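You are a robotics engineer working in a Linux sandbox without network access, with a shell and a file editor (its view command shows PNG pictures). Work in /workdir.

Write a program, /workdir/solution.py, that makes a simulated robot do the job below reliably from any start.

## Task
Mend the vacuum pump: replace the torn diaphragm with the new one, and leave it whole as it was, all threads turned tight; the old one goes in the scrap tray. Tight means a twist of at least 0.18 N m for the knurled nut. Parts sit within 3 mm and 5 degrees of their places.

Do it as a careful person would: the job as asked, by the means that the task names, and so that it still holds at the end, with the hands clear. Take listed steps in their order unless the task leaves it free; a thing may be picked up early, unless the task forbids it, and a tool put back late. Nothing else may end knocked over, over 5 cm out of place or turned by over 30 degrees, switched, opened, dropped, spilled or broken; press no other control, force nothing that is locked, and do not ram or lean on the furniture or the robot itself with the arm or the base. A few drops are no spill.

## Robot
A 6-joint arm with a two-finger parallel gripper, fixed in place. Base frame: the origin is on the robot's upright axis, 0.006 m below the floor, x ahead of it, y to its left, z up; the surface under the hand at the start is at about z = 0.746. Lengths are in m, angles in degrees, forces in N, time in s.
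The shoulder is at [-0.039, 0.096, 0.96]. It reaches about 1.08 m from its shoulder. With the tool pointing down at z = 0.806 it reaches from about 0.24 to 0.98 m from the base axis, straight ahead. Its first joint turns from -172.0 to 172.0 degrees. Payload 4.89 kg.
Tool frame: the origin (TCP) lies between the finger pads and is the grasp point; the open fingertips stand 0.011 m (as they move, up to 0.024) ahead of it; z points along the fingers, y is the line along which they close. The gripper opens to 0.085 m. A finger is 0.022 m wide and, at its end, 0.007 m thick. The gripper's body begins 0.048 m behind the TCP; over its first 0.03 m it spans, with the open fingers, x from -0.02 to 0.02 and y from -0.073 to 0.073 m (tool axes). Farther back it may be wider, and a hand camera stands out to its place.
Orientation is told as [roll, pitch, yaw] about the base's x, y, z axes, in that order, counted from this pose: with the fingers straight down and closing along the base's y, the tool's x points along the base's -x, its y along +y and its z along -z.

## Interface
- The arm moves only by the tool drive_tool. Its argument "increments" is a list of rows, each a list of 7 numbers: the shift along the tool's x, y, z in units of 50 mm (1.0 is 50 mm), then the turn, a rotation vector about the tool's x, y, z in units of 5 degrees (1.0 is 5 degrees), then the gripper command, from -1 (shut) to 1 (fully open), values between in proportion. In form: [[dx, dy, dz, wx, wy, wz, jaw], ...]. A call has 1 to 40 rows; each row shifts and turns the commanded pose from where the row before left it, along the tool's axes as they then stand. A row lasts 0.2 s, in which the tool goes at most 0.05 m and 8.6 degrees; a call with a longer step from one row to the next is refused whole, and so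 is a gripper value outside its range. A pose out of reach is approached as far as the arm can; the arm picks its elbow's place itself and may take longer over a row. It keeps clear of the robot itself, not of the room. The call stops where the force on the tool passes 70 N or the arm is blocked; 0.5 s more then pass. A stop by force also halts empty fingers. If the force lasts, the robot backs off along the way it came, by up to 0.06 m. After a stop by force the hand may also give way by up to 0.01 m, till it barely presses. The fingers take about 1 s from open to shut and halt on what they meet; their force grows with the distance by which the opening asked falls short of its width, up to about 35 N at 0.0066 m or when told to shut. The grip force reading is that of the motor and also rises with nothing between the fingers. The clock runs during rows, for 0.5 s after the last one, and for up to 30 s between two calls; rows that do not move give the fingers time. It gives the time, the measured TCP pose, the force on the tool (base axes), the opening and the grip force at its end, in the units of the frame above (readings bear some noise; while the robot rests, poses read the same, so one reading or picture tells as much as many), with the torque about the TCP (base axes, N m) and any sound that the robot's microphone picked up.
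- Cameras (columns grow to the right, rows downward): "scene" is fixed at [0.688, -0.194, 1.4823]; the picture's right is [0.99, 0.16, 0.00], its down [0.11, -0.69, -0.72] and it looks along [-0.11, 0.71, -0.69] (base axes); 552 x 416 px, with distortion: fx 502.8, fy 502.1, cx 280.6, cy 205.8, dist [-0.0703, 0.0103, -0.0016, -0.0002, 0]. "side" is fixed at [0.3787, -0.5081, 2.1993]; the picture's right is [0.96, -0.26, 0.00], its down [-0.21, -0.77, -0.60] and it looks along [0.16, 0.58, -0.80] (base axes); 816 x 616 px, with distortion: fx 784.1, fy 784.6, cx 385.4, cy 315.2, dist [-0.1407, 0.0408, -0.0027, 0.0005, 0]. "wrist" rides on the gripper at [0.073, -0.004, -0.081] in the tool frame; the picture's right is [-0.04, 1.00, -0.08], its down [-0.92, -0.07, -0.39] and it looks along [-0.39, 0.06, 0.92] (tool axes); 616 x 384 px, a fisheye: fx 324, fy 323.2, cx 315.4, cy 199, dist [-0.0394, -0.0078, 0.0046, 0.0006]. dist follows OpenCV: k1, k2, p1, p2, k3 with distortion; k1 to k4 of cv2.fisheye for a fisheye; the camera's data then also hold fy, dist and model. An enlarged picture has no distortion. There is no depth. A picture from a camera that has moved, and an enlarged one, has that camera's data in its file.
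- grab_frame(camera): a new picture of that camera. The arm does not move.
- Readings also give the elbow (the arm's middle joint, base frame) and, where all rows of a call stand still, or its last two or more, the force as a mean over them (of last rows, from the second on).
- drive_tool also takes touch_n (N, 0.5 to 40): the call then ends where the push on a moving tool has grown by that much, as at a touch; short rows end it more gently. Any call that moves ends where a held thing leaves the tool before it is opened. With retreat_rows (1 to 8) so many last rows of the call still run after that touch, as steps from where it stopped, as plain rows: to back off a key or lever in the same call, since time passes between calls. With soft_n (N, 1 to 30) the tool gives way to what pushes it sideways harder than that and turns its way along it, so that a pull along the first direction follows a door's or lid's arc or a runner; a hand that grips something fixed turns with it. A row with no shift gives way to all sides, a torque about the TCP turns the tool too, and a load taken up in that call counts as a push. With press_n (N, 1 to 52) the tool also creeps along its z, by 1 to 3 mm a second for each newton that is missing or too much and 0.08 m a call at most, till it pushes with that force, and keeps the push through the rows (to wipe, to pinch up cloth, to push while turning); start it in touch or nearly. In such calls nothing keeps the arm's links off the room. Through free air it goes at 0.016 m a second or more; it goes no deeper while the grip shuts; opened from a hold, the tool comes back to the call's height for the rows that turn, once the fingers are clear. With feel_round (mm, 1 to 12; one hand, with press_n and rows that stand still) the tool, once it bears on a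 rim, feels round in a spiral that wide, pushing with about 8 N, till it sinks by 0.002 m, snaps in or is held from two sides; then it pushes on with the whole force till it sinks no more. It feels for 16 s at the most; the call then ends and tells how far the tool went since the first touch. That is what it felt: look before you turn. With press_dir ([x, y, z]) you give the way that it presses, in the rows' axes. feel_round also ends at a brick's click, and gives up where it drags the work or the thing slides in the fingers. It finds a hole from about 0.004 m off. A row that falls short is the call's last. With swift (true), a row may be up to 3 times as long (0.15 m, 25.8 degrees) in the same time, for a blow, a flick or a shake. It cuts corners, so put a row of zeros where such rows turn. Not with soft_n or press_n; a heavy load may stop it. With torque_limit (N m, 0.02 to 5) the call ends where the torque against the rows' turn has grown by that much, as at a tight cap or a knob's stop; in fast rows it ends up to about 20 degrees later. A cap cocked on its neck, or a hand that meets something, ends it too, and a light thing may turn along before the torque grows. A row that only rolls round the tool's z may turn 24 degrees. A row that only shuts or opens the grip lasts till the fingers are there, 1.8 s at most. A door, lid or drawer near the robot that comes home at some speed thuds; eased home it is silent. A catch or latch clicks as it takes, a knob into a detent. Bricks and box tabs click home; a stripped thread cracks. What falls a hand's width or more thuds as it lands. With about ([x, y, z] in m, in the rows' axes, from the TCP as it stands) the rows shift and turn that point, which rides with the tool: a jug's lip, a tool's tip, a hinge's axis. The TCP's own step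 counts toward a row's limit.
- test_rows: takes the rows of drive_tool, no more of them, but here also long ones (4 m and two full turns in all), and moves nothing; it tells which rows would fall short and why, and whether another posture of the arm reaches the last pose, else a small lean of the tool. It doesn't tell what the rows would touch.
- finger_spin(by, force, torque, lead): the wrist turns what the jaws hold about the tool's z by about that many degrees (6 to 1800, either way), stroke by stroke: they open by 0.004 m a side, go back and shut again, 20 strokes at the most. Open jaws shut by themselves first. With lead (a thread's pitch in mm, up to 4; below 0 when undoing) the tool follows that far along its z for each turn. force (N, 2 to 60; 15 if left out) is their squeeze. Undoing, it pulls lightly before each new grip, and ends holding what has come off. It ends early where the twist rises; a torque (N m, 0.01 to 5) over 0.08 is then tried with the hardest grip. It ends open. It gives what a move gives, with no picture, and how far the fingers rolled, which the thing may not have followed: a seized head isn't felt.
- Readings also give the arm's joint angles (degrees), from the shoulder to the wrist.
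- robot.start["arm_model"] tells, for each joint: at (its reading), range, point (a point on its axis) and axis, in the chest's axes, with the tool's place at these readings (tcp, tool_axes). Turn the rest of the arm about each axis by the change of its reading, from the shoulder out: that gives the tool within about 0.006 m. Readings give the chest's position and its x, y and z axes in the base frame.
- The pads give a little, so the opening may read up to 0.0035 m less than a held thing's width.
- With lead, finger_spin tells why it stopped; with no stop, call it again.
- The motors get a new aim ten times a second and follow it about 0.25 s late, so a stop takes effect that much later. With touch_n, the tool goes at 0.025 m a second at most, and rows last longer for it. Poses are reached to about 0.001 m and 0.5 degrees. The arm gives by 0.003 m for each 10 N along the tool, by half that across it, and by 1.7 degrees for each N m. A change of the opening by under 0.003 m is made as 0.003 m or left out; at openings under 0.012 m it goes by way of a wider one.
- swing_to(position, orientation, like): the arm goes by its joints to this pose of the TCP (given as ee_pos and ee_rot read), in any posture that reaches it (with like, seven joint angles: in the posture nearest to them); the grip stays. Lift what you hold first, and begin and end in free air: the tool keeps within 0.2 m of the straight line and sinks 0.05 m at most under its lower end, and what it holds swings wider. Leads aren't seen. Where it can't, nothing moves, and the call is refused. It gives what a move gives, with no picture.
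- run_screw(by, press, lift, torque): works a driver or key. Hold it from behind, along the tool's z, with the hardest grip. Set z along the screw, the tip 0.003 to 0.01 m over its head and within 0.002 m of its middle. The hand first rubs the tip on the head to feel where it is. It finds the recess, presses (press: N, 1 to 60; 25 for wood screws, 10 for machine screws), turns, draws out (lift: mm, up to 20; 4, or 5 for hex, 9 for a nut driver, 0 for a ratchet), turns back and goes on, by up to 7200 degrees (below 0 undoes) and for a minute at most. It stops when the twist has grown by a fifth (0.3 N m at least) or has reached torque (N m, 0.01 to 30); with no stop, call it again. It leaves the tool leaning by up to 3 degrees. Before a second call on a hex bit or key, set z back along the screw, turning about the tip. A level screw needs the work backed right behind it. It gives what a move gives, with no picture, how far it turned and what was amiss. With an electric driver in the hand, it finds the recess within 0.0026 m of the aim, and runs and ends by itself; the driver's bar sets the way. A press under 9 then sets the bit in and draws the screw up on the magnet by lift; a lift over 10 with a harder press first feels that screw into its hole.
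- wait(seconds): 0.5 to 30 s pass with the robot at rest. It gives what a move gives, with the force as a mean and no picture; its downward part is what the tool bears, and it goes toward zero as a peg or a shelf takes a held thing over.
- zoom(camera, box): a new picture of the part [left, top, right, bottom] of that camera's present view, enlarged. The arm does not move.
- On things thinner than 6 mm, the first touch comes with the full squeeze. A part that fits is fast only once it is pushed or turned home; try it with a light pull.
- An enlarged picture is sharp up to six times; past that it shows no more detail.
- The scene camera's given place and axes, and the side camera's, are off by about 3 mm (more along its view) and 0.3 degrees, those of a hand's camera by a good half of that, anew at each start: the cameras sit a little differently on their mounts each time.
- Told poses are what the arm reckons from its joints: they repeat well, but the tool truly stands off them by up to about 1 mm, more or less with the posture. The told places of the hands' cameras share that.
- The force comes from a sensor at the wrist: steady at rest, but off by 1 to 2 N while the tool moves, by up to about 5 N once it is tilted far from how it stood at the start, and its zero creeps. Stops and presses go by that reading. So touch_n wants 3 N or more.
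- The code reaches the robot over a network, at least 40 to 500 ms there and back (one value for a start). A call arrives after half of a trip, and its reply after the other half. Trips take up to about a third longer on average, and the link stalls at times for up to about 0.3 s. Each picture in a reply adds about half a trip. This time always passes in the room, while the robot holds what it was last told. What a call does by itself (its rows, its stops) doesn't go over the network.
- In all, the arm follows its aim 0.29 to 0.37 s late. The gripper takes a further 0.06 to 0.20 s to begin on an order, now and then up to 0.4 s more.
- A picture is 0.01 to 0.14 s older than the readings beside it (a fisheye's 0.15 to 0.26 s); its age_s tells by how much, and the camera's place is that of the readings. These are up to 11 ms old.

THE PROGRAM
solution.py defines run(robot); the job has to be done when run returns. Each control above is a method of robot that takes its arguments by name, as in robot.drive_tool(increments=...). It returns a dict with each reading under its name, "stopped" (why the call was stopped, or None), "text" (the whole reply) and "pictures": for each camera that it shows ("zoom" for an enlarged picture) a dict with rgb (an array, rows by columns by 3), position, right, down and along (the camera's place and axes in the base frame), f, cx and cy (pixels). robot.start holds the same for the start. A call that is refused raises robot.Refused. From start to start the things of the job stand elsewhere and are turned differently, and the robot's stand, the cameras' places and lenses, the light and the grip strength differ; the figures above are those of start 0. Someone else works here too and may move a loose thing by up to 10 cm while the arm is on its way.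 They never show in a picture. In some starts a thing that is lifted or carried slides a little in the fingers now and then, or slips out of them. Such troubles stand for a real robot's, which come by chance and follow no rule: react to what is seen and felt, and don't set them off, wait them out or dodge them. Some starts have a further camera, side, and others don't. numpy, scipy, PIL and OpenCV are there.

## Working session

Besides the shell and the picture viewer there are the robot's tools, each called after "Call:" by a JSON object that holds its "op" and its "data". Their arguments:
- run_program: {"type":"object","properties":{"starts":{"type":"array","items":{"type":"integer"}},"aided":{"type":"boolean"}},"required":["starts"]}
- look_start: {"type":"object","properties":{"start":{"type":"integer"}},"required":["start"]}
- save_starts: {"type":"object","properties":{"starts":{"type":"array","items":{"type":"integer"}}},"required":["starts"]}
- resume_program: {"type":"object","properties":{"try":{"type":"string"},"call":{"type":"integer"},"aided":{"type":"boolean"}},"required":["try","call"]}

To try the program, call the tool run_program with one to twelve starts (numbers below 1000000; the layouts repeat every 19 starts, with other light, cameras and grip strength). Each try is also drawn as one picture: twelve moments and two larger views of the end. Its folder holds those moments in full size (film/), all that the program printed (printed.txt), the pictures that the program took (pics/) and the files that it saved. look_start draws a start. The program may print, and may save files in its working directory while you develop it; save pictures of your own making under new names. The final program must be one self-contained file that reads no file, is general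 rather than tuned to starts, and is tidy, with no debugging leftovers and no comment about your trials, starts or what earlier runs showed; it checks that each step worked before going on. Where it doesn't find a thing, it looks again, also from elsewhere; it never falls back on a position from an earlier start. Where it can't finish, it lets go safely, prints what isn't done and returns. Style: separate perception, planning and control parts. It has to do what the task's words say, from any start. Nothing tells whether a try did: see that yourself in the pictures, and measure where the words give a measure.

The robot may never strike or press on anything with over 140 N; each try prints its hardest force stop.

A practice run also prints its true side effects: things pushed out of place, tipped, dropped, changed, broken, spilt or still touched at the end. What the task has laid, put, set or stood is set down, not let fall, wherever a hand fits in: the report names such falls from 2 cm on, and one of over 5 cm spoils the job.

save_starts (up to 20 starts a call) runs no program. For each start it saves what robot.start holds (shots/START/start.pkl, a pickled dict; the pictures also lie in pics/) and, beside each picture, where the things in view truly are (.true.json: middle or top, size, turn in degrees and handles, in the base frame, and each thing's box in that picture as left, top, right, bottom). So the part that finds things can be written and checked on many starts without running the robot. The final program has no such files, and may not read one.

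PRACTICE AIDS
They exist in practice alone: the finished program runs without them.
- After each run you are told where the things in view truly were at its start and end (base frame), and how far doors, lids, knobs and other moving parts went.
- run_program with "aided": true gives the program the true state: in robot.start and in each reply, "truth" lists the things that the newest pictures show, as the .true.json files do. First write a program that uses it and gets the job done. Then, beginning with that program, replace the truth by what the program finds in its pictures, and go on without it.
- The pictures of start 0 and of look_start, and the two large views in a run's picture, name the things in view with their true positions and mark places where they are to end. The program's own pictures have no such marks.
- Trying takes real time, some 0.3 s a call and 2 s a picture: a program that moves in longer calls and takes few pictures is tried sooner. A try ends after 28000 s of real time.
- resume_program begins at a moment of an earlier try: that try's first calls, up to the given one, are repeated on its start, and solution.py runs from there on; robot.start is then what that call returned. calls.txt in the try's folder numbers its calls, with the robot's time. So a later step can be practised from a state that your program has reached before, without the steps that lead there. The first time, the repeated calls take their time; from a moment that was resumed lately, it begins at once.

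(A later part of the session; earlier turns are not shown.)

Call:
{"op": "run_program", "data": {"starts": [1,3,5,7,8,9,10,11,12,14,16,17], "aided": true}}

```text
start 1: the program ran to its end; ended at 1060 s after 333 calls; force stops 0; side effects: none; picture: runs/013_start1/film.png
truly, at the start (base frame, m): new diaphragm middle [0.582, -0.171, 0.748], turned 44.0 degrees; pump head middle [0.616, -0.069, 0.803], turned -89.0 degrees; knurled nut middle [0.615, -0.03, 0.825], turned 19.0 degrees; knurled nut middle [0.623, -0.093, 0.824], turned 25.0 degrees; scrap tray top [0.707, -0.203, 0.743], turned 152.0 degrees; pump leaflet middle [0.914, -0.023, 0.882], turned -90.0 degrees; scrap tray middle [0.707, -0.203, 0.752], turned 152.0 degrees
truly, at the end (base frame, m): new diaphragm middle [0.616, -0.062, 0.794], turned 15.0 degrees; pump head middle [0.615, -0.069, 0.803], turned -89.0 degrees; knurled nut middle [0.615, -0.03, 0.824], turned -71.0 degrees; knurled nut middle [0.623, -0.093, 0.824], turned -68.0 degrees; torn diaphragm middle [0.706, -0.203, 0.752], turned -59.0 degrees; scrap tray top [0.707, -0.203, 0.743], turned 152.0 degrees; scrap tray middle [0.707, -0.203, 0.752], turned 152.0 degrees; pump leaflet middle [0.914, -0.023, 0.882], turned -90.0 degrees; brown banana plug middle [0.659, -0.323, 0.745], turned 60.0 degrees; yellow banana plug middle [0.584, -0.34, 0.745], turned 81.0 degrees
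                                                                                                                                                                                                                                                                                                                                                                                                                                                                                                                                                                                                                                                                                                                                                                                                                                                                                                                                                                                                                                                                                                                                                                                                                                                                                                                                                                                                                                                                                                                                                                                                                                                                                                                                                                                                                                                                                                                                                                                                                                                                                                                                                                                                                     
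t 1059.6 calls 333 motor-side nut (0.21000000000000002, np.float64(3.5003490676225795), 'stopped in row 4: the torque grew by the amount asked; the commanded pose is now the measured one') | hose-side nut (0.18, np.float64(1.500349067622551), 'stopped in row 3: the torque grew by the amount asked; the commanded pose is now the measured one') | The pump is mended.

start 3: the program ran to its end; ended at 1396 s after 380 calls; force stops 0; side effects: none; picture: runs/013_start3/film.png
truly, at the start (base frame, m): new diaphragm middle [0.378, -0.387, 0.759], turned 66.0 degrees; pump head middle [0.562, -0.063, 0.819], turned -84.0 degrees; knurled nut middle [0.558, -0.02, 0.842], turned -84.0 degrees; knurled nut middle [0.573, -0.089, 0.844], turned 87.0 degrees; scrap tray top [0.513, -0.246, 0.752], turned 123.0 degrees; pump leaflet middle [0.794, 0.015, 0.892], turned -74.0 degrees; scrap tray middle [0.513, -0.246, 0.76], turned 123.0 degrees
truly, at the end (base frame, m): new diaphragm middle [0.56, -0.055, 0.809], turned 36.0 degrees; pump head middle [0.562, -0.063, 0.819], turned -84.0 degrees; knurled nut middle [0.558, -0.02, 0.842], turned 69.0 degrees; knurled nut middle [0.573, -0.089, 0.842], turned 177.0 degrees; torn diaphragm middle [0.512, -0.247, 0.763], turned -84.0 degrees; scrap tray top [0.513, -0.246, 0.752], turned 123.0 degrees; pump leaflet middle [0.794, 0.015, 0.892], turned -74.0 degrees; scrap tray middle [0.513, -0.246, 0.76], turned 123.0 degrees; brown banana plug middle [0.608, -0.331, 0.754], turned 92.0 degrees; yellow banana plug middle [0.55, -0.37, 0.754], turned 96.0 degrees; white banana plug middle [0.674, -0.363, 0.754], turned 49.0 degrees
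                                                                                                                                                                                                                                                                                                                                                                                                                                                                                                                                                                                                                                                                                                                                                                                                                                                                                                                                                                                                                                                                                                                                                                                                                                                                                                                                                                                                                                                                                                                                                                                                                                                                                                                                                                                                                                                                                                                                                                                                                                             
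t 1396.4 calls 380 pump head: it slipped out of the fingers; trying again | motor-side nut: the fingers did not close on it; trying again | motor-side nut: the fingers met something on their way down; trying again | motor-side nut (0.23, np.float64(0.7001745340771208), 'stopped in row 3: the torque grew by the amount asked; the commanded pose is now the measured one') | hose-side nut (0.21, np.float64(1.0), 'stopped in row 3: the torque grew by the amount asked; the commanded pose is now the measured one') | The pump is mended.

start 5: the program ran to its end; ended at 1341 s after 351 calls; force stops 0; side effects: none; picture: runs/013_start5/film.png
truly, at the start (base frame, m): new diaphragm middle [0.736, -0.205, 0.756], turned -31.0 degrees; pump head middle [0.575, -0.229, 0.819], turned -94.0 degrees; knurled nut middle [0.578, -0.184, 0.844], turned 134.0 degrees; knurled nut middle [0.582, -0.257, 0.844], turned 125.0 degrees; scrap tray top [0.646, -0.343, 0.752], turned 169.0 degrees; red banana plug middle [0.438, -0.538, 0.751], turned 83.0 degrees
truly, at the end (base frame, m): new diaphragm middle [0.575, -0.22, 0.809], turned -61.0 degrees; pump head middle [0.576, -0.229, 0.819], turned -93.0 degrees; knurled nut middle [0.578, -0.184, 0.843], turned -104.0 degrees; knurled nut middle [0.582, -0.257, 0.843], turned 63.0 degrees; torn diaphragm middle [0.646, -0.343, 0.763], turned -63.0 degrees; scrap tray top [0.646, -0.343, 0.752], turned 169.0 degrees; scrap tray middle [0.646, -0.343, 0.761], turned 169.0 degrees; pump leaflet middle [0.893, -0.176, 0.876], turned -91.0 degrees; brown banana plug middle [0.595, -0.512, 0.751], turned 60.0 degrees; yellow banana plug middle [0.513, -0.528, 0.751], turned 86.0 degrees
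                                                                                                                                                                                                                                                                                                                                                                                                                                                                                                                                                                                                                                                                                                                                                                                                                                                                                                                                                                                                                                                                                                                                                                                                                                                                                                                                                                                                                                                                                                                                                                                                                                                                                                                                                                                                                                                                                                                                                                                                                                                                                                                                                                    
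t 1341.0 calls 351 motor-side nut: it does not go into its place; trying again | motor-side nut (0.33, np.float64(22.29965093450403), 'stopped in row 17: the torque grew by the amount asked; the commanded pose is now the measured one') | hose-side nut (0.14, np.float64(0.40069813311853864), 'stopped in row 3: the torque grew by the amount asked; the commanded pose is now the measured one') | The pump is mended.

start 7: the program ran to its end; ended at 1486 s after 372 calls; force stops 0; side effects: none; picture: runs/013_start7/film.png
truly, at the start (base frame, m): new diaphragm middle [0.8, -0.454, 0.741], turned 134.0 degrees; pump head middle [0.58, -0.185, 0.801], turned -101.0 degrees; knurled nut middle [0.588, -0.143, 0.825], turned -101.0 degrees; knurled nut middle [0.584, -0.213, 0.825], turned -101.0 degrees; scrap tray top [0.58, -0.339, 0.735], turned -113.0 degrees; pump leaflet middle [0.859, -0.145, 0.858], turned -107.0 degrees
truly, at the end (base frame, m): new diaphragm middle [0.582, -0.177, 0.792], turned 105.0 degrees; pump head middle [0.58, -0.186, 0.801], turned -101.0 degrees; knurled nut middle [0.588, -0.143, 0.825], turned -65.0 degrees; knurled nut middle [0.584, -0.213, 0.825], turned 130.0 degrees; torn diaphragm middle [0.579, -0.339, 0.745], turned -101.0 degrees; scrap tray top [0.58, -0.339, 0.735], turned -113.0 degrees; scrap tray middle [0.58, -0.339, 0.743], turned -113.0 degrees; pump leaflet middle [0.859, -0.145, 0.858], turned -107.0 degrees; yellow banana plug middle [0.494, -0.454, 0.737], turned 49.0 degrees; white banana plug middle [0.623, -0.469, 0.737], turned 52.0 degrees
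                                                                                                                                                                                                                                                                                                                                                                                                                                                                                                                                                                                                                                                                                                                                                                                                                                                                                                                                                                                                                                                                                                                                                                                                                                                                                                                                                                                                                                                                                                                                                                                                                                                                                                                                                                                                                                                                                                                                                                                                                                                                                                                                                                     
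t 1485.5 calls 372 hose-side nut: it does not go into its place; trying again | motor-side nut (0.22, np.float64(0.6999999999999886), 'stopped in row 3: the torque grew by the amount asked; the commanded pose is now the measured one') | hose-side nut (0.24, np.float64(13.400174533013796), 'stopped in row 11: the torque grew by the amount asked; the commanded pose is now the measured one') | The pump is mended.

start 8: the program ran to its end; ended at 1196 s after 305 calls; force stops 0; side effects: none; picture: runs/013_start8/film.png
truly, at the start (base frame, m): new diaphragm middle [0.589, -0.289, 0.747], turned -155.0 degrees; pump head middle [0.597, -0.071, 0.807], turned -91.0 degrees; knurled nut middle [0.598, -0.028, 0.83], turned -91.0 degrees; knurled nut middle [0.605, -0.098, 0.83], turned -91.0 degrees; scrap tray top [0.702, -0.139, 0.741], turned -116.0 degrees; scrap tray middle [0.702, -0.139, 0.75], turned -116.0 degrees; yellow banana plug middle [0.534, -0.311, 0.742], turned 133.0 degrees; pump leaflet middle [0.891, -0.039, 0.86], turned -92.0 degrees; white banana plug middle [0.691, -0.368, 0.742], turned 101.0 degrees; red banana plug middle [0.445, -0.384, 0.742], turned 76.0 degrees; brown banana plug middle [0.652, -0.393, 0.742], turned 126.0 degrees
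truly, at the end (base frame, m): new diaphragm middle [0.597, -0.063, 0.798], turned 153.0 degrees; pump head middle [0.598, -0.072, 0.807], turned -91.0 degrees; knurled nut middle [0.598, -0.028, 0.83], turned -60.0 degrees; knurled nut middle [0.605, -0.098, 0.83], turned 104.0 degrees; torn diaphragm middle [0.702, -0.14, 0.751], turned -91.0 degrees; scrap tray top [0.703, -0.139, 0.741], turned -116.0 degrees; scrap tray middle [0.703, -0.139, 0.75], turned -116.0 degrees; pump leaflet middle [0.891, -0.039, 0.86], turned -92.0 degrees; yellow banana plug middle [0.534, -0.311, 0.742], turned 133.0 degrees
                                                                                                                                                                                                                                                                                                                                                                                                                                                                                                                                                                                                                                                                                                                                                                                                                                                                                                                                                                                                                                                                                                                                                                                                                                                                                                                                                                                                                                                                                                                                                                                                                                                                                                                                                                                                                                                  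                                                                                                                                                                                                                                                                                                                                                                 
t 1196.3 calls 305 motor-side nut (0.020000000000000004, np.float64(0.10000000000002274), 'stopped in row 2: the torque grew by the amount asked; the commanded pose is now the measured one') | hose-side nut (0.12, np.float64(8.700349065495942), 'stopped in row 7: the torque grew by the amount asked; the commanded pose is now the measured one') | The pump is mended.

start 9: the program ran to its end; ended at 1257 s after 430 calls; force stops 0; side effects: none; picture: runs/013_start9/film.png
truly, at the start (base frame, m): new diaphragm middle [0.71, -0.163, 0.744], turned -54.0 degrees; pump head middle [0.713, 0.255, 0.806], turned -52.0 degrees; knurled nut middle [0.686, 0.291, 0.831], turned -52.0 degrees; knurled nut middle [0.737, 0.238, 0.831], turned -52.0 degrees; scrap tray top [0.777, 0.336, 0.736], turned 123.0 degrees; scrap tray middle [0.777, 0.336, 0.745], turned 123.0 degrees; yellow banana plug middle [0.838, 0.011, 0.738], turned 108.0 degrees; red banana plug middle [0.821, -0.062, 0.738], turned 144.0 degrees
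truly, at the end (base frame, m): 
                                                                                                                                                                                                                                                                                                                                                                                                                                                                                                                                                                                                                                                                                                                                                                                                                                                                                                                                                                                                                                                                                                                                                                                                                                                                                                                                                                                                                                                                                                                                                                                                                                                                  
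t 1257.0 calls 430 motor-side nut: it slipped out of the fingers; trying again | hose-side nut: the fingers did not close on it; trying again | hose-side nut: the fingers met something on their way down; trying again | hose-side nut: the fingers met something on their way down; trying again | hose-side nut: the fingers met something on their way down; trying again | hose-side nut: the fingers met something on their way down; trying again | hose-side nut: the fingers met something on their way down; trying again | hose-side nut: the fingers met something on their way down; trying again | hose-side nut: the fingers met something on their way down; trying again | hose-side nut: the fingers met something on their way down; trying again | Stopped: the hose-side nut did not get to its place. Not done: screwing the first nut on; screwing the second nut on; checking that both nuts are tight.

start 10: the program ran to its end; ended at 1221 s after 312 calls; force stops 0; side effects: none; picture: runs/013_start10/film.png
truly, at the start (base frame, m): new diaphragm middle [0.33, 0.028, 0.758], turned 38.0 degrees; pump head middle [0.584, 0.044, 0.813], turned -78.0 degrees; knurled nut middle [0.576, 0.083, 0.835], turned -78.0 degrees; knurled nut middle [0.597, 0.021, 0.836], turned -94.0 degrees; scrap tray top [0.634, -0.098, 0.752], turned 21.0 degrees; yellow banana plug middle [0.596, -0.229, 0.754], turned 92.0 degrees; red banana plug middle [0.532, -0.248, 0.754], turned 74.0 degrees; scrap tray middle [0.634, -0.098, 0.76], turned 21.0 degrees; brown banana plug middle [0.668, -0.235, 0.754], turned 84.0 degrees; blue banana plug middle [0.644, -0.325, 0.754], turned 88.0 degrees; white banana plug middle [0.734, -0.315, 0.754], turned 155.0 degrees
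truly, at the end (base frame, m): new diaphragm middle [0.582, 0.051, 0.805], turned 24.0 degrees; pump head middle [0.584, 0.044, 0.813], turned -79.0 degrees; knurled nut middle [0.576, 0.083, 0.835], turned 101.0 degrees; knurled nut middle [0.597, 0.021, 0.835], turned 76.0 degrees; torn diaphragm middle [0.633, -0.1, 0.762], turned -93.0 degrees; scrap tray top [0.634, -0.099, 0.752], turned 21.0 degrees; scrap tray middle [0.634, -0.099, 0.76], turned 21.0 degrees; pump leaflet middle [0.864, 0.108, 0.871], turned -90.0 degrees; yellow banana plug middle [0.596, -0.229, 0.754], turned 92.0 degrees; brown banana plug middle [0.668, -0.235, 0.754], turned 84.0 degrees; red banana plug middle [0.532, -0.248, 0.754], turned 74.0 degrees
                                                                                                                                                                                                                                                                                                                                                                                                                                                                                                                                                                                                                                                                                                                                                                                                                                                                                                                                                                                                                                                                                                                                                                                                                                                                                                                                                                                                                                                                                                                                                                                                                                                                                                                  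                                                                                                                                                                                                                                                                                                                                                                                                                                                                                                                  
t 1221.2 calls 312 motor-side nut (0.23, np.float64(11.00017453301382), 'stopped in row 9: the torque grew by the amount asked; the commanded pose is now the measured one') | hose-side nut (0.08, np.float64(0.8000000000000114), 'stopped in row 3: the torque grew by the amount asked; the commanded pose is now the measured one') | The pump is mended.

start 11: the program ran to its end; ended at 1827 s after 567 calls; force stops 0; side effects: none; picture: runs/013_start11/film.png
truly, at the start (base frame, m): new diaphragm middle [0.633, -0.575, 0.742], turned -23.0 degrees; pump head middle [0.595, -0.149, 0.8], turned -82.0 degrees; knurled nut middle [0.589, -0.107, 0.824], turned -59.0 degrees; knurled nut middle [0.606, -0.173, 0.823], turned -82.0 degrees; scrap tray top [0.656, -0.326, 0.737], turned 101.0 degrees; red banana plug middle [0.509, -0.44, 0.738], turned 94.0 degrees; yellow banana plug middle [0.586, -0.443, 0.738], turned 112.0 degrees; scrap tray middle [0.656, -0.326, 0.746], turned 101.0 degrees; blue banana plug middle [0.63, -0.468, 0.738], turned 98.0 degrees; brown banana plug middle [0.663, -0.447, 0.738], turned 98.0 degrees; white banana plug middle [0.73, -0.5, 0.738], turned 112.0 degrees
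truly, at the end (base frame, m): new diaphragm middle [0.594, -0.14, 0.791], turned -53.0 degrees; pump head middle [0.595, -0.148, 0.8], turned -82.0 degrees; knurled nut middle [0.439, -0.099, 0.743], turned 81.0 degrees; knurled nut middle [0.606, -0.173, 0.823], turned -88.0 degrees; torn diaphragm middle [0.656, -0.327, 0.746], turned -82.0 degrees; scrap tray top [0.656, -0.326, 0.737], turned 101.0 degrees
                                                                                                                                                                                                                                                                                                                                                                                                                                                                                                                                                                                                                                                                                                                                                                                                                                                                                                                                                                                                                                                                                                                                                                                                                                                                                                                                                                                                                                                                                                                                                                                                              
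t 1826.7 calls 567 motor-side nut: it slipped out of the fingers; trying again | pump head: it slipped out of the fingers; trying again | motor-side nut: the fingers met something on their way down; trying again | motor-side nut: the fingers met something on their way down; trying again | motor-side nut: the fingers met something on their way down; trying again | motor-side nut: the fingers met something on their way down; trying again | motor-side nut: the fingers met something on their way down; trying again | motor-side nut: the fingers met something on their way down; trying again | motor-side nut: the fingers met something on their way down; trying again | motor-side nut: the fingers met something on their way down; trying again | motor-side nut: the fingers met something on their way down; trying again | Stopped: the motor-side nut did not get to its place. Not done: screwing the second nut on; checking that both nuts are tight.

start 12: the program ran to its end; ended at 1355 s after 339 calls; force stops 0; side effects: none; picture: runs/013_start12/film.png
truly, at the start (base frame, m): new diaphragm middle [0.691, -0.064, 0.749], turned -145.0 degrees; pump head middle [0.556, -0.236, 0.807], turned -95.0 degrees; knurled nut middle [0.56, -0.194, 0.831], turned 57.0 degrees; knurled nut middle [0.562, -0.263, 0.83], turned -95.0 degrees; scrap tray top [0.392, -0.24, 0.742], turned -64.0 degrees; pump leaflet middle [0.855, -0.232, 0.877], turned -94.0 degrees
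truly, at the end (base frame, m): new diaphragm middle [0.557, -0.229, 0.798], turned -129.0 degrees; pump head middle [0.557, -0.236, 0.807], turned -95.0 degrees; knurled nut middle [0.56, -0.194, 0.83], turned 154.0 degrees; knurled nut middle [0.562, -0.263, 0.83], turned -151.0 degrees; torn diaphragm middle [0.391, -0.241, 0.753], turned -95.0 degrees; scrap tray top [0.392, -0.24, 0.742], turned -64.0 degrees; scrap tray middle [0.392, -0.24, 0.751], turned -64.0 degrees; pump leaflet middle [0.855, -0.232, 0.877], turned -94.0 degrees; white banana plug middle [0.596, -0.506, 0.744], turned 138.0 degrees; brown banana plug middle [0.558, -0.542, 0.744], turned 85.0 degrees; yellow banana plug middle [0.487, -0.536, 0.744], turned 85.0 degrees
                                                                                                                                                                                                                                                                                                                                                                                                                                                                                                                                                                                                                                                                                                                                                                                                                                                                                                                                                                                                                                                                                                                                                                                                                                                                                                                                                                                                                                                                                                                                                                                                                                                                                                      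                                                                                                                                                                                                                                                                                                                                                                                                                                                                  
t 1355.1 calls 339 pump head: the fingers did not close on it; trying again | motor-side nut (0.16, np.float64(0.3998254669861865), 'stopped in row 3: the torque grew by the amount asked; the commanded pose is now the measured one') | hose-side nut (0.27, np.float64(1.0999999999999943), 'stopped in row 3: the torque grew by the amount asked; the commanded pose is now the measured one') | The pump is mended.

start 14: the program ran to its end; ended at 1420 s after 436 calls; force stops 10, the hardest at 103 N; side effects: none; picture: runs/013_start14/film.png
truly, at the start (base frame, m): new diaphragm middle [0.731, 0.242, 0.744], turned 135.0 degrees; pump head middle [0.41, 0.596, 0.801], turned -11.0 degrees; knurled nut middle [0.369, 0.603, 0.824], turned -11.0 degrees; knurled nut middle [0.436, 0.599, 0.824], turned -147.0 degrees; scrap tray top [0.549, 0.593, 0.738], turned -118.0 degrees
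truly, at the end (base frame, m): new diaphragm middle [0.402, 0.597, 0.792], turned 56.0 degrees; pump head middle [0.41, 0.596, 0.801], turned -9.0 degrees; knurled nut middle [0.418, 0.552, 0.749], turned -115.0 degrees; knurled nut middle [0.436, 0.599, 0.824], turned -61.0 degrees; torn diaphragm middle [0.551, 0.592, 0.747], turned 2.0 degrees; scrap tray top [0.55, 0.593, 0.738], turned -118.0 degrees; scrap tray middle [0.55, 0.593, 0.746], turned -118.0 degrees; blue banana plug middle [0.673, 0.548, 0.74], turned 130.0 degrees
                                                                                                                                                                                                                                                                                                                                                                                                                                                                                                                                                                                                                                                                                                                                                                                                                                                                                                                                                                                                                   
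t 1419.5 calls 436 pped in row 3: the force on the tool passed its limit at 99 N (the readings are from after the stop); the commanded pose is now the measured one); trying again | motor-side nut: the arm was stopped (stopped in row 3: the force on the tool passed its limit at 85 N (the readings are from after the stop); the commanded pose is now the measured one); trying again | motor-side nut: the arm was stopped (stopped in row 4: the force on the tool passed its limit at 90 N (the readings are from after the stop); the commanded pose is now the measured one); trying again | motor-side nut: the arm was stopped (stopped in row 4: the force on the tool passed its limit at 84 N (the readings are from after the stop); the commanded pose is now the measured one); trying again | motor-side nut: the arm was stopped (stopped in row 3: the force on the tool passed its limit at 98 N (the readings are from after the stop); the commanded pose is now the measured one); trying again | motor-side nut: the arm was stopped (stopped in row 4: the force on the tool passed its limit at 90 N (the readings are from after the stop); the commanded pose is now the measured one); trying again | motor-side nut: the arm was stopped (stopped in row 4: the force on the tool passed its limit at 85 N (the readings are from after the stop); the commanded pose is now the measured one); trying again | Stopped: the motor-side nut did not get to its place. Not done: screwing the second nut on; checking that both nuts are tight.

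start 16: the program ran to its end; ended at 1435 s after 455 calls; force stops 0; side effects: none; picture: runs/013_start16/film.png
truly, at the start (base frame, m): new diaphragm middle [0.626, -0.501, 0.754], turned -79.0 degrees; pump head middle [0.505, -0.658, 0.815], turned -177.0 degrees; knurled nut middle [0.549, -0.655, 0.84], turned -19.0 degrees; knurled nut middle [0.478, -0.667, 0.84], turned 40.0 degrees; scrap tray top [0.336, -0.726, 0.748], turned -69.0 degrees
truly, at the end (base frame, m): new diaphragm middle [0.513, -0.657, 0.805], turned -83.0 degrees; pump head middle [0.505, -0.658, 0.815], turned -177.0 degrees; knurled nut middle [0.549, -0.655, 0.839], turned -76.0 degrees; knurled nut middle [0.478, -0.667, 0.839], turned 89.0 degrees; torn diaphragm middle [0.335, -0.726, 0.758], turned -177.0 degrees; scrap tray top [0.336, -0.726, 0.748], turned -69.0 degrees; scrap tray middle [0.336, -0.726, 0.757], turned -69.0 degrees; pump leaflet middle [0.591, -0.95, 0.886], turned -179.0 degrees; yellow banana plug middle [0.207, -0.659, 0.75], turned -3.0 degrees; brown banana plug middle [0.204, -0.702, 0.75], turned 3.0 degrees
                                                                                                                                                                                                                                                                                                                                                                                                                                                                                                                                                                                                                                                                                                                                                                                                                                                                                                                                                                                                                                                                                                                                                                                                                                                            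                                                                                                                                                                                                                                                                                                                                                                                                                                                                                                                                                                                                                                                                                                                        
t 1434.7 calls 455 pump head: it slipped out of the fingers; trying again | hose-side nut: it does not go into its place; trying again | hose-side nut: it does not go into its place; trying again | hose-side nut: it does not go into its place; trying again | motor-side nut (0.33, np.float64(8.499999999999972), 'stopped in row 8: the torque grew by the amount asked; the commanded pose is now the measured one') | hose-side nut (0.36, np.float64(0.8999999999999773), 'stopped in row 3: the torque grew by the amount asked; the commanded pose is now the measured one') | The pump is mended.

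start 17: the program ran to its end; ended at 1215 s after 300 calls; force stops 0; side effects: none; picture: runs/013_start17/film.png
truly, at the start (base frame, m): new diaphragm middle [0.43, 0.653, 0.755], turned 156.0 degrees; pump head middle [0.48, 0.467, 0.816], turned -11.0 degrees; knurled nut middle [0.438, 0.476, 0.84], turned 128.0 degrees; knurled nut middle [0.509, 0.47, 0.84], turned -11.0 degrees; scrap tray top [0.662, 0.451, 0.749], turned 6.0 degrees
truly, at the end (base frame, m): new diaphragm middle [0.472, 0.468, 0.806], turned 126.0 degrees; pump head middle [0.48, 0.468, 0.816], turned -12.0 degrees; knurled nut middle [0.438, 0.476, 0.84], turned -93.0 degrees; knurled nut middle [0.508, 0.47, 0.84], turned -62.0 degrees; torn diaphragm middle [0.664, 0.45, 0.759], turned -11.0 degrees; scrap tray top [0.662, 0.451, 0.749], turned 6.0 degrees; scrap tray middle [0.662, 0.451, 0.758], turned 6.0 degrees; pump leaflet middle [0.481, 0.792, 0.877], turned -11.0 degrees; yellow banana plug middle [0.732, 0.366, 0.751], turned -178.0 degrees; brown banana plug middle [0.784, 0.435, 0.751], turned 169.0 degrees
                                                                                                                                                                                                                                                                                                                                                                                                                                                                                                                                                                                                                                                                                                                                                                                                                                                                                                                                                                                                                                                                                                                                                                                                                                                                                    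                                                                                                                                                                                                                                                                                                                                                                                                                                                                                                                                                                                                                                                                                                                                                                                                                                                                                                                                
t 1215.1 calls 300 motor-side nut (0.27, np.float64(10.700000000000017), 'stopped in row 9: the torque grew by the amount asked; the commanded pose is now the measured one') | hose-side nut (0.29000000000000004, np.float64(0.9003490676225567), 'stopped in row 3: the torque grew by the amount asked; the commanded pose is now the measured one') | The pump is mended.
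```

```bash
cd /workdir && ls && wc -l src/* && cat src/7_job.py
```

```text
build.sh
dev
pics
runs
shots
solution.py
src
start0
  279 src/1_geometry.py
   43 src/2_shapes.py
  266 src/3_vision.py
  284 src/4_finders.py
  151 src/5_planning.py
  155 src/6_control.py
  345 src/7_job.py
 1523 total
# ======================================================================================
# Job
# ======================================================================================

ATTEMPTS = 10               # looks at one part, each followed by a move of it, within one step


class Repair:
    def __init__(self, robot):
        self.hand = Hand(robot)
        self.eyes = Eyes(robot, self.hand)
        self.bench = None

    def steps(self):
        yield "finding the pump", self.find_pump
        yield "finding the scrap tray and the new diaphragm", self.survey
        yield "taking the first nut off", lambda: self.take_off(self.bench.nuts[0])
        yield "taking the second nut off", lambda: self.take_off(self.bench.nuts[1])
        yield "taking the pump head off", lambda: self.take_off(self.bench.head)
        yield "putting the torn diaphragm in the scrap tray", self.scrap_torn
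        yield "seating the new diaphragm", lambda: self.put_on(self.bench.new)
        yield "putting the pump head back", lambda: self.put_on(self.bench.head)
        yield "screwing the first nut on", lambda: self.fasten(self.bench.nuts[1])
        yield "screwing the second nut on", lambda: self.fasten(self.bench.nuts[0])
        yield "checking that both nuts are tight", self.prove_nuts

    @property
    def planner(self):
        return Planner(self.bench)

    def go(self, pose):
        self.hand.travel(pose, self.planner.route_height(self.hand.pose.position, pose.position))

    # ---- finding things

    def find_pump(self):
        start = self.hand.pose.at_height(BENCH_Z + SURVEY_HEIGHT)
        for swing in (0, 35, -35):
            self.hand.travel(Pose(np.zeros(3), turn(UP, swing)) @ start, start.position[2])
            for camera in (*self.eyes.fixed, "wrist"):
                for guess in pump_candidates(self.eyes.frame(camera))[:3]:
                    guess = confirm_pump(self.eyes.close_up(guess.middle, 0.15, camera), guess)
                    if guess is None:
                        continue
                    try:
                        return self.measure_pump(guess)
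                    except Mishap as mishap:
                        print(f"pump: {mishap}; looking again")
        raise Trouble("the pump is nowhere to be seen")

    def measure_pump(self, guess):
        """Look at the pump from above and from three sides, then feel the height of its head."""
        hand, eyes = self.hand, self.eyes
        self.bench = Bench(guess)
        hand.open(WIDEST)
        self.go(self.planner.lookout(guess.position - 0.06 * self.planner.away))
        views = [eyes.close_up(guess.middle, 0.17)]
        guess = confirm_pump(views[0], guess)
        if guess is None:
            raise Mishap("it is not seen from above")
        for side in (90, 0, -90):
            axes = hand_down(self.planner.facing + side)
            self.go(Pose(guess.at(0, 0, TOP_Z) + 0.09 * UP - 0.02 * axes[:, 0], axes))
            views.append(eyes.close_up(guess.at(0, 0, STUD_Z), 0.072))
        pump, eyes.correction = gauge_pump(views, guess)
        hand.open(0.0)
        touch = pinch(pump.at(0, 0, TOP_Z), 0.0, axes).pose
        hand.settle(touch.shifted(0.015 * UP))
        if not hand.feel_down(touch.position[2] - 0.012):
            raise Mishap("its head is not felt where it was seen")
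        rise = hand.pose.position[2] - touch.position[2]
        hand.rise(0.06)
        eyes.raise_camera(rise)
        self.bench = Bench(pump.shifted(rise * UP))

    def survey(self):
        """Look over the bench until two pictures agree on the tray and on the new diaphragm."""
        bench, planner, views = self.bench, self.planner, list(self.eyes.lenses.values())
        for along, away in ((0, -0.13), (0.25, -0.2), (0.25, 0.1), (-0.2, -0.2), (-0.2, 0.1),
                            (0.45, -0.1), (0, 0.1)):
            self.go(planner.lookout(bench.pump.position + along * planner.along + away * planner.away))
            views.append(self.eyes.frame())
            trays = agreed([trays_in(view, bench.pump.position, 0.65) for view in views], 0.03)
            discs = agreed([blue_discs_in(view, bench.pump, 0.65) for view in views], 0.02)
            if trays and discs:
                bench.tray, bench.new.body = trays[0], discs[0]
                return
        raise Trouble(f"the {'new diaphragm' if trays else 'scrap tray'} is nowhere to be seen")

    def look_for_room(self):
        bench, planner = self.bench, self.planner
        self.go(planner.lookout(bench.pump.position - 0.14 * planner.away))
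        bench.bare_spots, bench.bare_reach = bare_bench(self.eyes.frame(), bench.pump.position)

    def find_tray(self):
        """Hover over the tray until it is seen where it was seen before."""
        bench, planner = self.bench, self.planner
        axes = hand_down(planner.facing)
        for offset in grid(np.zeros(3), 0.08, 0.08):
            self.go(Pose(bench.tray.position + offset + CARRY_HEIGHT * UP - 0.04 * axes[:, 0], axes))
            for _ in range(3):
                trays = trays_in(self.eyes.frame(), bench.tray.position, 0.25)
                if not trays:
                    break
                before, bench.tray = bench.tray, max(trays, key=lambda tray: tray.radius)
                if apart(before.position, bench.tray.position) < 0.012:
                    return
                self.go(Pose(bench.tray.position + CARRY_HEIGHT * UP - 0.04 * axes[:, 0], axes))
        raise Trouble("the scrap tray is nowhere to be seen")

    def find(self, part):
        for guess in chain([] if part.lost else [part.body], self.search(part)):
            body = self.inspect(part, guess)
            if body is not None:
                part.body, part.lost = body, False
                return
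        raise Trouble(f"the {part.name} is nowhere to be seen")

    def inspect(self, part, guess):
        """Look closely, from two places, for a part where it is thought to be."""
        grasp, views = self.planner.best_grasp(part, guess), []
        axes = hand_down(tool_yaw(grasp.pose))
        top = at_height(guess.middle, guess.outline[:, 2].max())
        for height, ahead in ((0.16, 0.06), (0.07, 0.012)):
            self.go(Pose(top + height * UP - ahead * axes[:, 0], axes))
            self.hand.open(max(grasp.opening, 0.05))
            views.append(self.eyes.close_up(guess.middle, guess.radius + 0.03))
        finder = PartFinder(views, self.bench, part)
        fit = finder.near(guess)
        if fit.support < CERTAIN or part.lost:
            fit = strongest([fit, *finder.around(guess.middle, 0.03)])
        return fit.body if fit.support > LIKELY else None

    def search(self, part):
        """Places where a part seems to lie, seen from high above, round where it last was."""
        bench, planner = self.bench, self.planner
        for centre in grid(at_height(part.body.middle, bench.z), 0.22, 0.22):
            views = []
            for side in (-0.08, 0.08):
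                self.go(planner.lookout(centre + side * planner.along + 0.04 * planner.away))
                self.hand.open(WIDEST)
                views.append(self.eyes.close_up(centre + 0.03 * UP, 0.17))
            for fit in PartFinder(views, bench, part).around(centre, 0.14)[:2]:
                yield fit.body

    # ---- handling parts

    def pick(self, part, grasp=None):
        """Take hold of a part and lift it free; a nut on its stud is unscrewed."""
        hand, body = self.hand, part.body
        grasp = grasp or self.planner.best_grasp(part, body)
        self.straddle(grasp)
        if body.shape is NUT and part.over_home:
            part.tight = False
            hand.unscrew(part.home.position)
            body = body.moved(hand.pose @ grasp.pose.inverse() @ body.pose)
        hand.grip(body, grasp.width)
        hand.rise(0.04, SLOW)

    def straddle(self, grasp):
        above = grasp.pose.shifted(0.03 * UP)
        self.hand.open(grasp.opening)
        self.go(above)
        self.hand.settle(above)
        if self.hand.feel_down(grasp.pose.position[2], 6.0, SLOW):
            raise Mishap("the fingers met something on their way down")
        self.hand.settle(grasp.pose)

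    def check_load(self):
        hand = self.hand
        view = self.eyes.close_up(hand.carried.middle, hand.load.radius + 0.012)
        load = fit_load(view, hand.pose, hand.load)
        if load is None:
            raise Mishap("it is not seen squarely in the fingers")
        hand.load = load

    def lower(self, pose, height):
        """Come down by feel from a height over a pose; returns how far short of it the hand stays."""
        above = pose.shifted(height * UP)
        self.go(above)
        self.hand.settle(above)
        self.hand.feel_down(pose.position[2] - 0.008)
        return self.hand.pose.position[2] - pose.position[2]

    def let_go(self, part):
        hand = self.hand
        part.body = hand.carried
        hand.open(opening_for(hand.load_width))
        hand.rise(0.04, 3 * SLOW)

    def set_down(self, part, spot):
        """Set the held part on a level top, upright if it is held so; tells whether it got down."""
        load, planner = self.hand.load, self.planner
        if (POINTING_DOWN @ load.pose.axes)[2, 2] > np.cos(np.radians(UPRIGHT)):
            poses = upright_releases(load, spot, self.bench.pump.yaw)
        else:
            poses = [release_pose(load, hand_down(yaw), spot) for yaw in range(0, 360, 15)]
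        pose = planner.best_release(part, poses, opening_for(self.hand.load_width))
        if self.lower(pose, 0.03) > 0.012:
            return False
        self.let_go(part)
        return True

    def park(self, part):
        if not any(self.set_down(part, spot) for spot in self.planner.free_spots(part)):
            raise Trouble(f"there is no room on the bench for the {part.name}")

    def offer_up(self, part, spot, lead_in, play):
        """Lower the held part into its fit, which begins lead_in over the spot where it ends."""
        hand, planner = self.hand, self.planner

        def aim():
            poses = upright_releases(hand.load, spot, part.home.yaw)
            return planner.best_release(part, poses, opening_for(hand.load_width))

        for _ in range(2):
            self.go(aim().shifted((lead_in + 0.02) * UP))
            self.check_load()
            pose = aim()
            if self.lower(pose, lead_in + 0.005) > play:
                hand.feel_in()
                hand.feel_down(pose.position[2] - 0.004)
            if abs(hand.pose.position[2] - pose.position[2]) <= play:
                return
            hand.rise(lead_in + 0.01, SLOW)
        raise Mishap("it does not go into its place")

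    def turn_over(self, part):
        """Give a fallen part a quarter turn towards upright, or take it to where there is room to."""
        hand, planner = self.hand, self.planner
        spot = at_height(part.body.middle, self.bench.z)
        yaw = max(turning_yaws(part.body), key=lambda yaw: planner.turning_room(part, spot, yaw))
        if planner.turning_room(part, spot, yaw) > 0.01:
            self.pick(part, turning_grasp(part.body, yaw, TURN_FROM))
            axes = hand_down(yaw) @ turn(Y, TURN_TO)
        else:
            spot, yaw = planner.turning_places(part)[0]
            self.pick(part)
            axes = turn(UP, yaw - turning_yaws(hand.carried)[0]) @ hand.pose.axes
        self.lower(release_pose(hand.load, axes, spot), 0.03)
        self.let_go(part)
        part.lost = True

    def bring(self, part, done, deliver, any_way_up=False):
        """Look at a part and move it, until it is seen to be where it belongs."""
        for _ in range(ATTEMPTS):
            try:
                if self.hand.load:
                    self.park(part)
                self.find(part)
                if done():
                    return
                if part.body.tilt > UPRIGHT and not any_way_up:
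                    self.turn_over(part)
                else:
                    deliver()
            except Mishap as mishap:
                print(f"{part.name}: {mishap}; trying again")
                if isinstance(mishap, Dropped):
                    part.body, part.lost = mishap.body, True
                self.back_off()
        raise Trouble(f"the {part.name} did not get to its place")

    def back_off(self):
        hand = self.hand
        if not hand.load and hand.gap == 0:
            hand.open(hand.opening + 0.01)
        hand.rise(0.03, SLOW)

    # ---- the steps

    def take_off(self, part):
        def on_bench():
            return part.body.outline[:, 2].min() < self.bench.z + 0.01

        def deliver():
            self.pick(part)
            self.park(part)

        self.look_for_room()
        self.bring(part, on_bench, deliver, any_way_up=True)

    def scrap_torn(self):
        bench, torn = self.bench, self.bench.torn

        def in_tray():
            return bench.in_tray(torn)

        def deliver():
            self.pick(torn)
            self.find_tray()
            if not self.set_down(torn, bench.tray.at(0, 0, TRAY_FLOOR)):
                raise Mishap("it does not get down into the tray")

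        self.bring(torn, in_tray, deliver, any_way_up=True)

    def put_on(self, part):
        def deliver():
            mouth = self.bench.pump.at(0, 0, STUD_Z if part is self.bench.head else DECK_Z)
            self.pick(part)
            self.offer_up(part, part.home.position, mouth[2] - part.home.position[2], 2 * MM)
            self.let_go(part)

        self.bring(part, lambda: part.at_home, deliver)

    def fasten(self, nut):
        def deliver():
            self.pick(nut)
            self.offer_up(nut, nut.home.at(0, 0, 7), 4 * MM, 2.5 * MM)
            self.hand.screw_on(nut.home.position)
            nut.body, nut.tight = nut.home, True
            self.hand.rise(0.04, 3 * SLOW)

        self.bring(nut, lambda: nut.tight and nut.at_home, deliver)

    def prove_nuts(self):
        for nut in self.bench.nuts:
            self.straddle(self.planner.best_grasp(nut, nut.body))
            print(nut.name, self.hand.proof_twist())
            self.hand.rise(0.04, 3 * SLOW)

    def withdraw(self):
        """Set down whatever is still held and take the hand up out of the way."""
        hand = self.hand
        if hand.load:
            hand.feel_down(self.bench.z, stride=SLOW)
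        if hand.gap == 0:
            hand.open(hand.opening + 0.012)
        hand.move(hand.pose.at_height(BENCH_Z + SURVEY_HEIGHT))


def run(robot):
    repair = Repair(robot)
    steps = list(repair.steps())
    try:
        while steps:
            steps[0][1]()
            steps.pop(0)
        print("The pump is mended.")
    except (Trouble, robot.Refused) as trouble:
        print(f"Stopped: {trouble}. Not done: {'; '.join(name for name, _ in steps)}.")
    try:
        repair.withdraw()
    except (Trouble, robot.Refused) as trouble:
        print(f"The hand could not be taken clear: {trouble}.")
```

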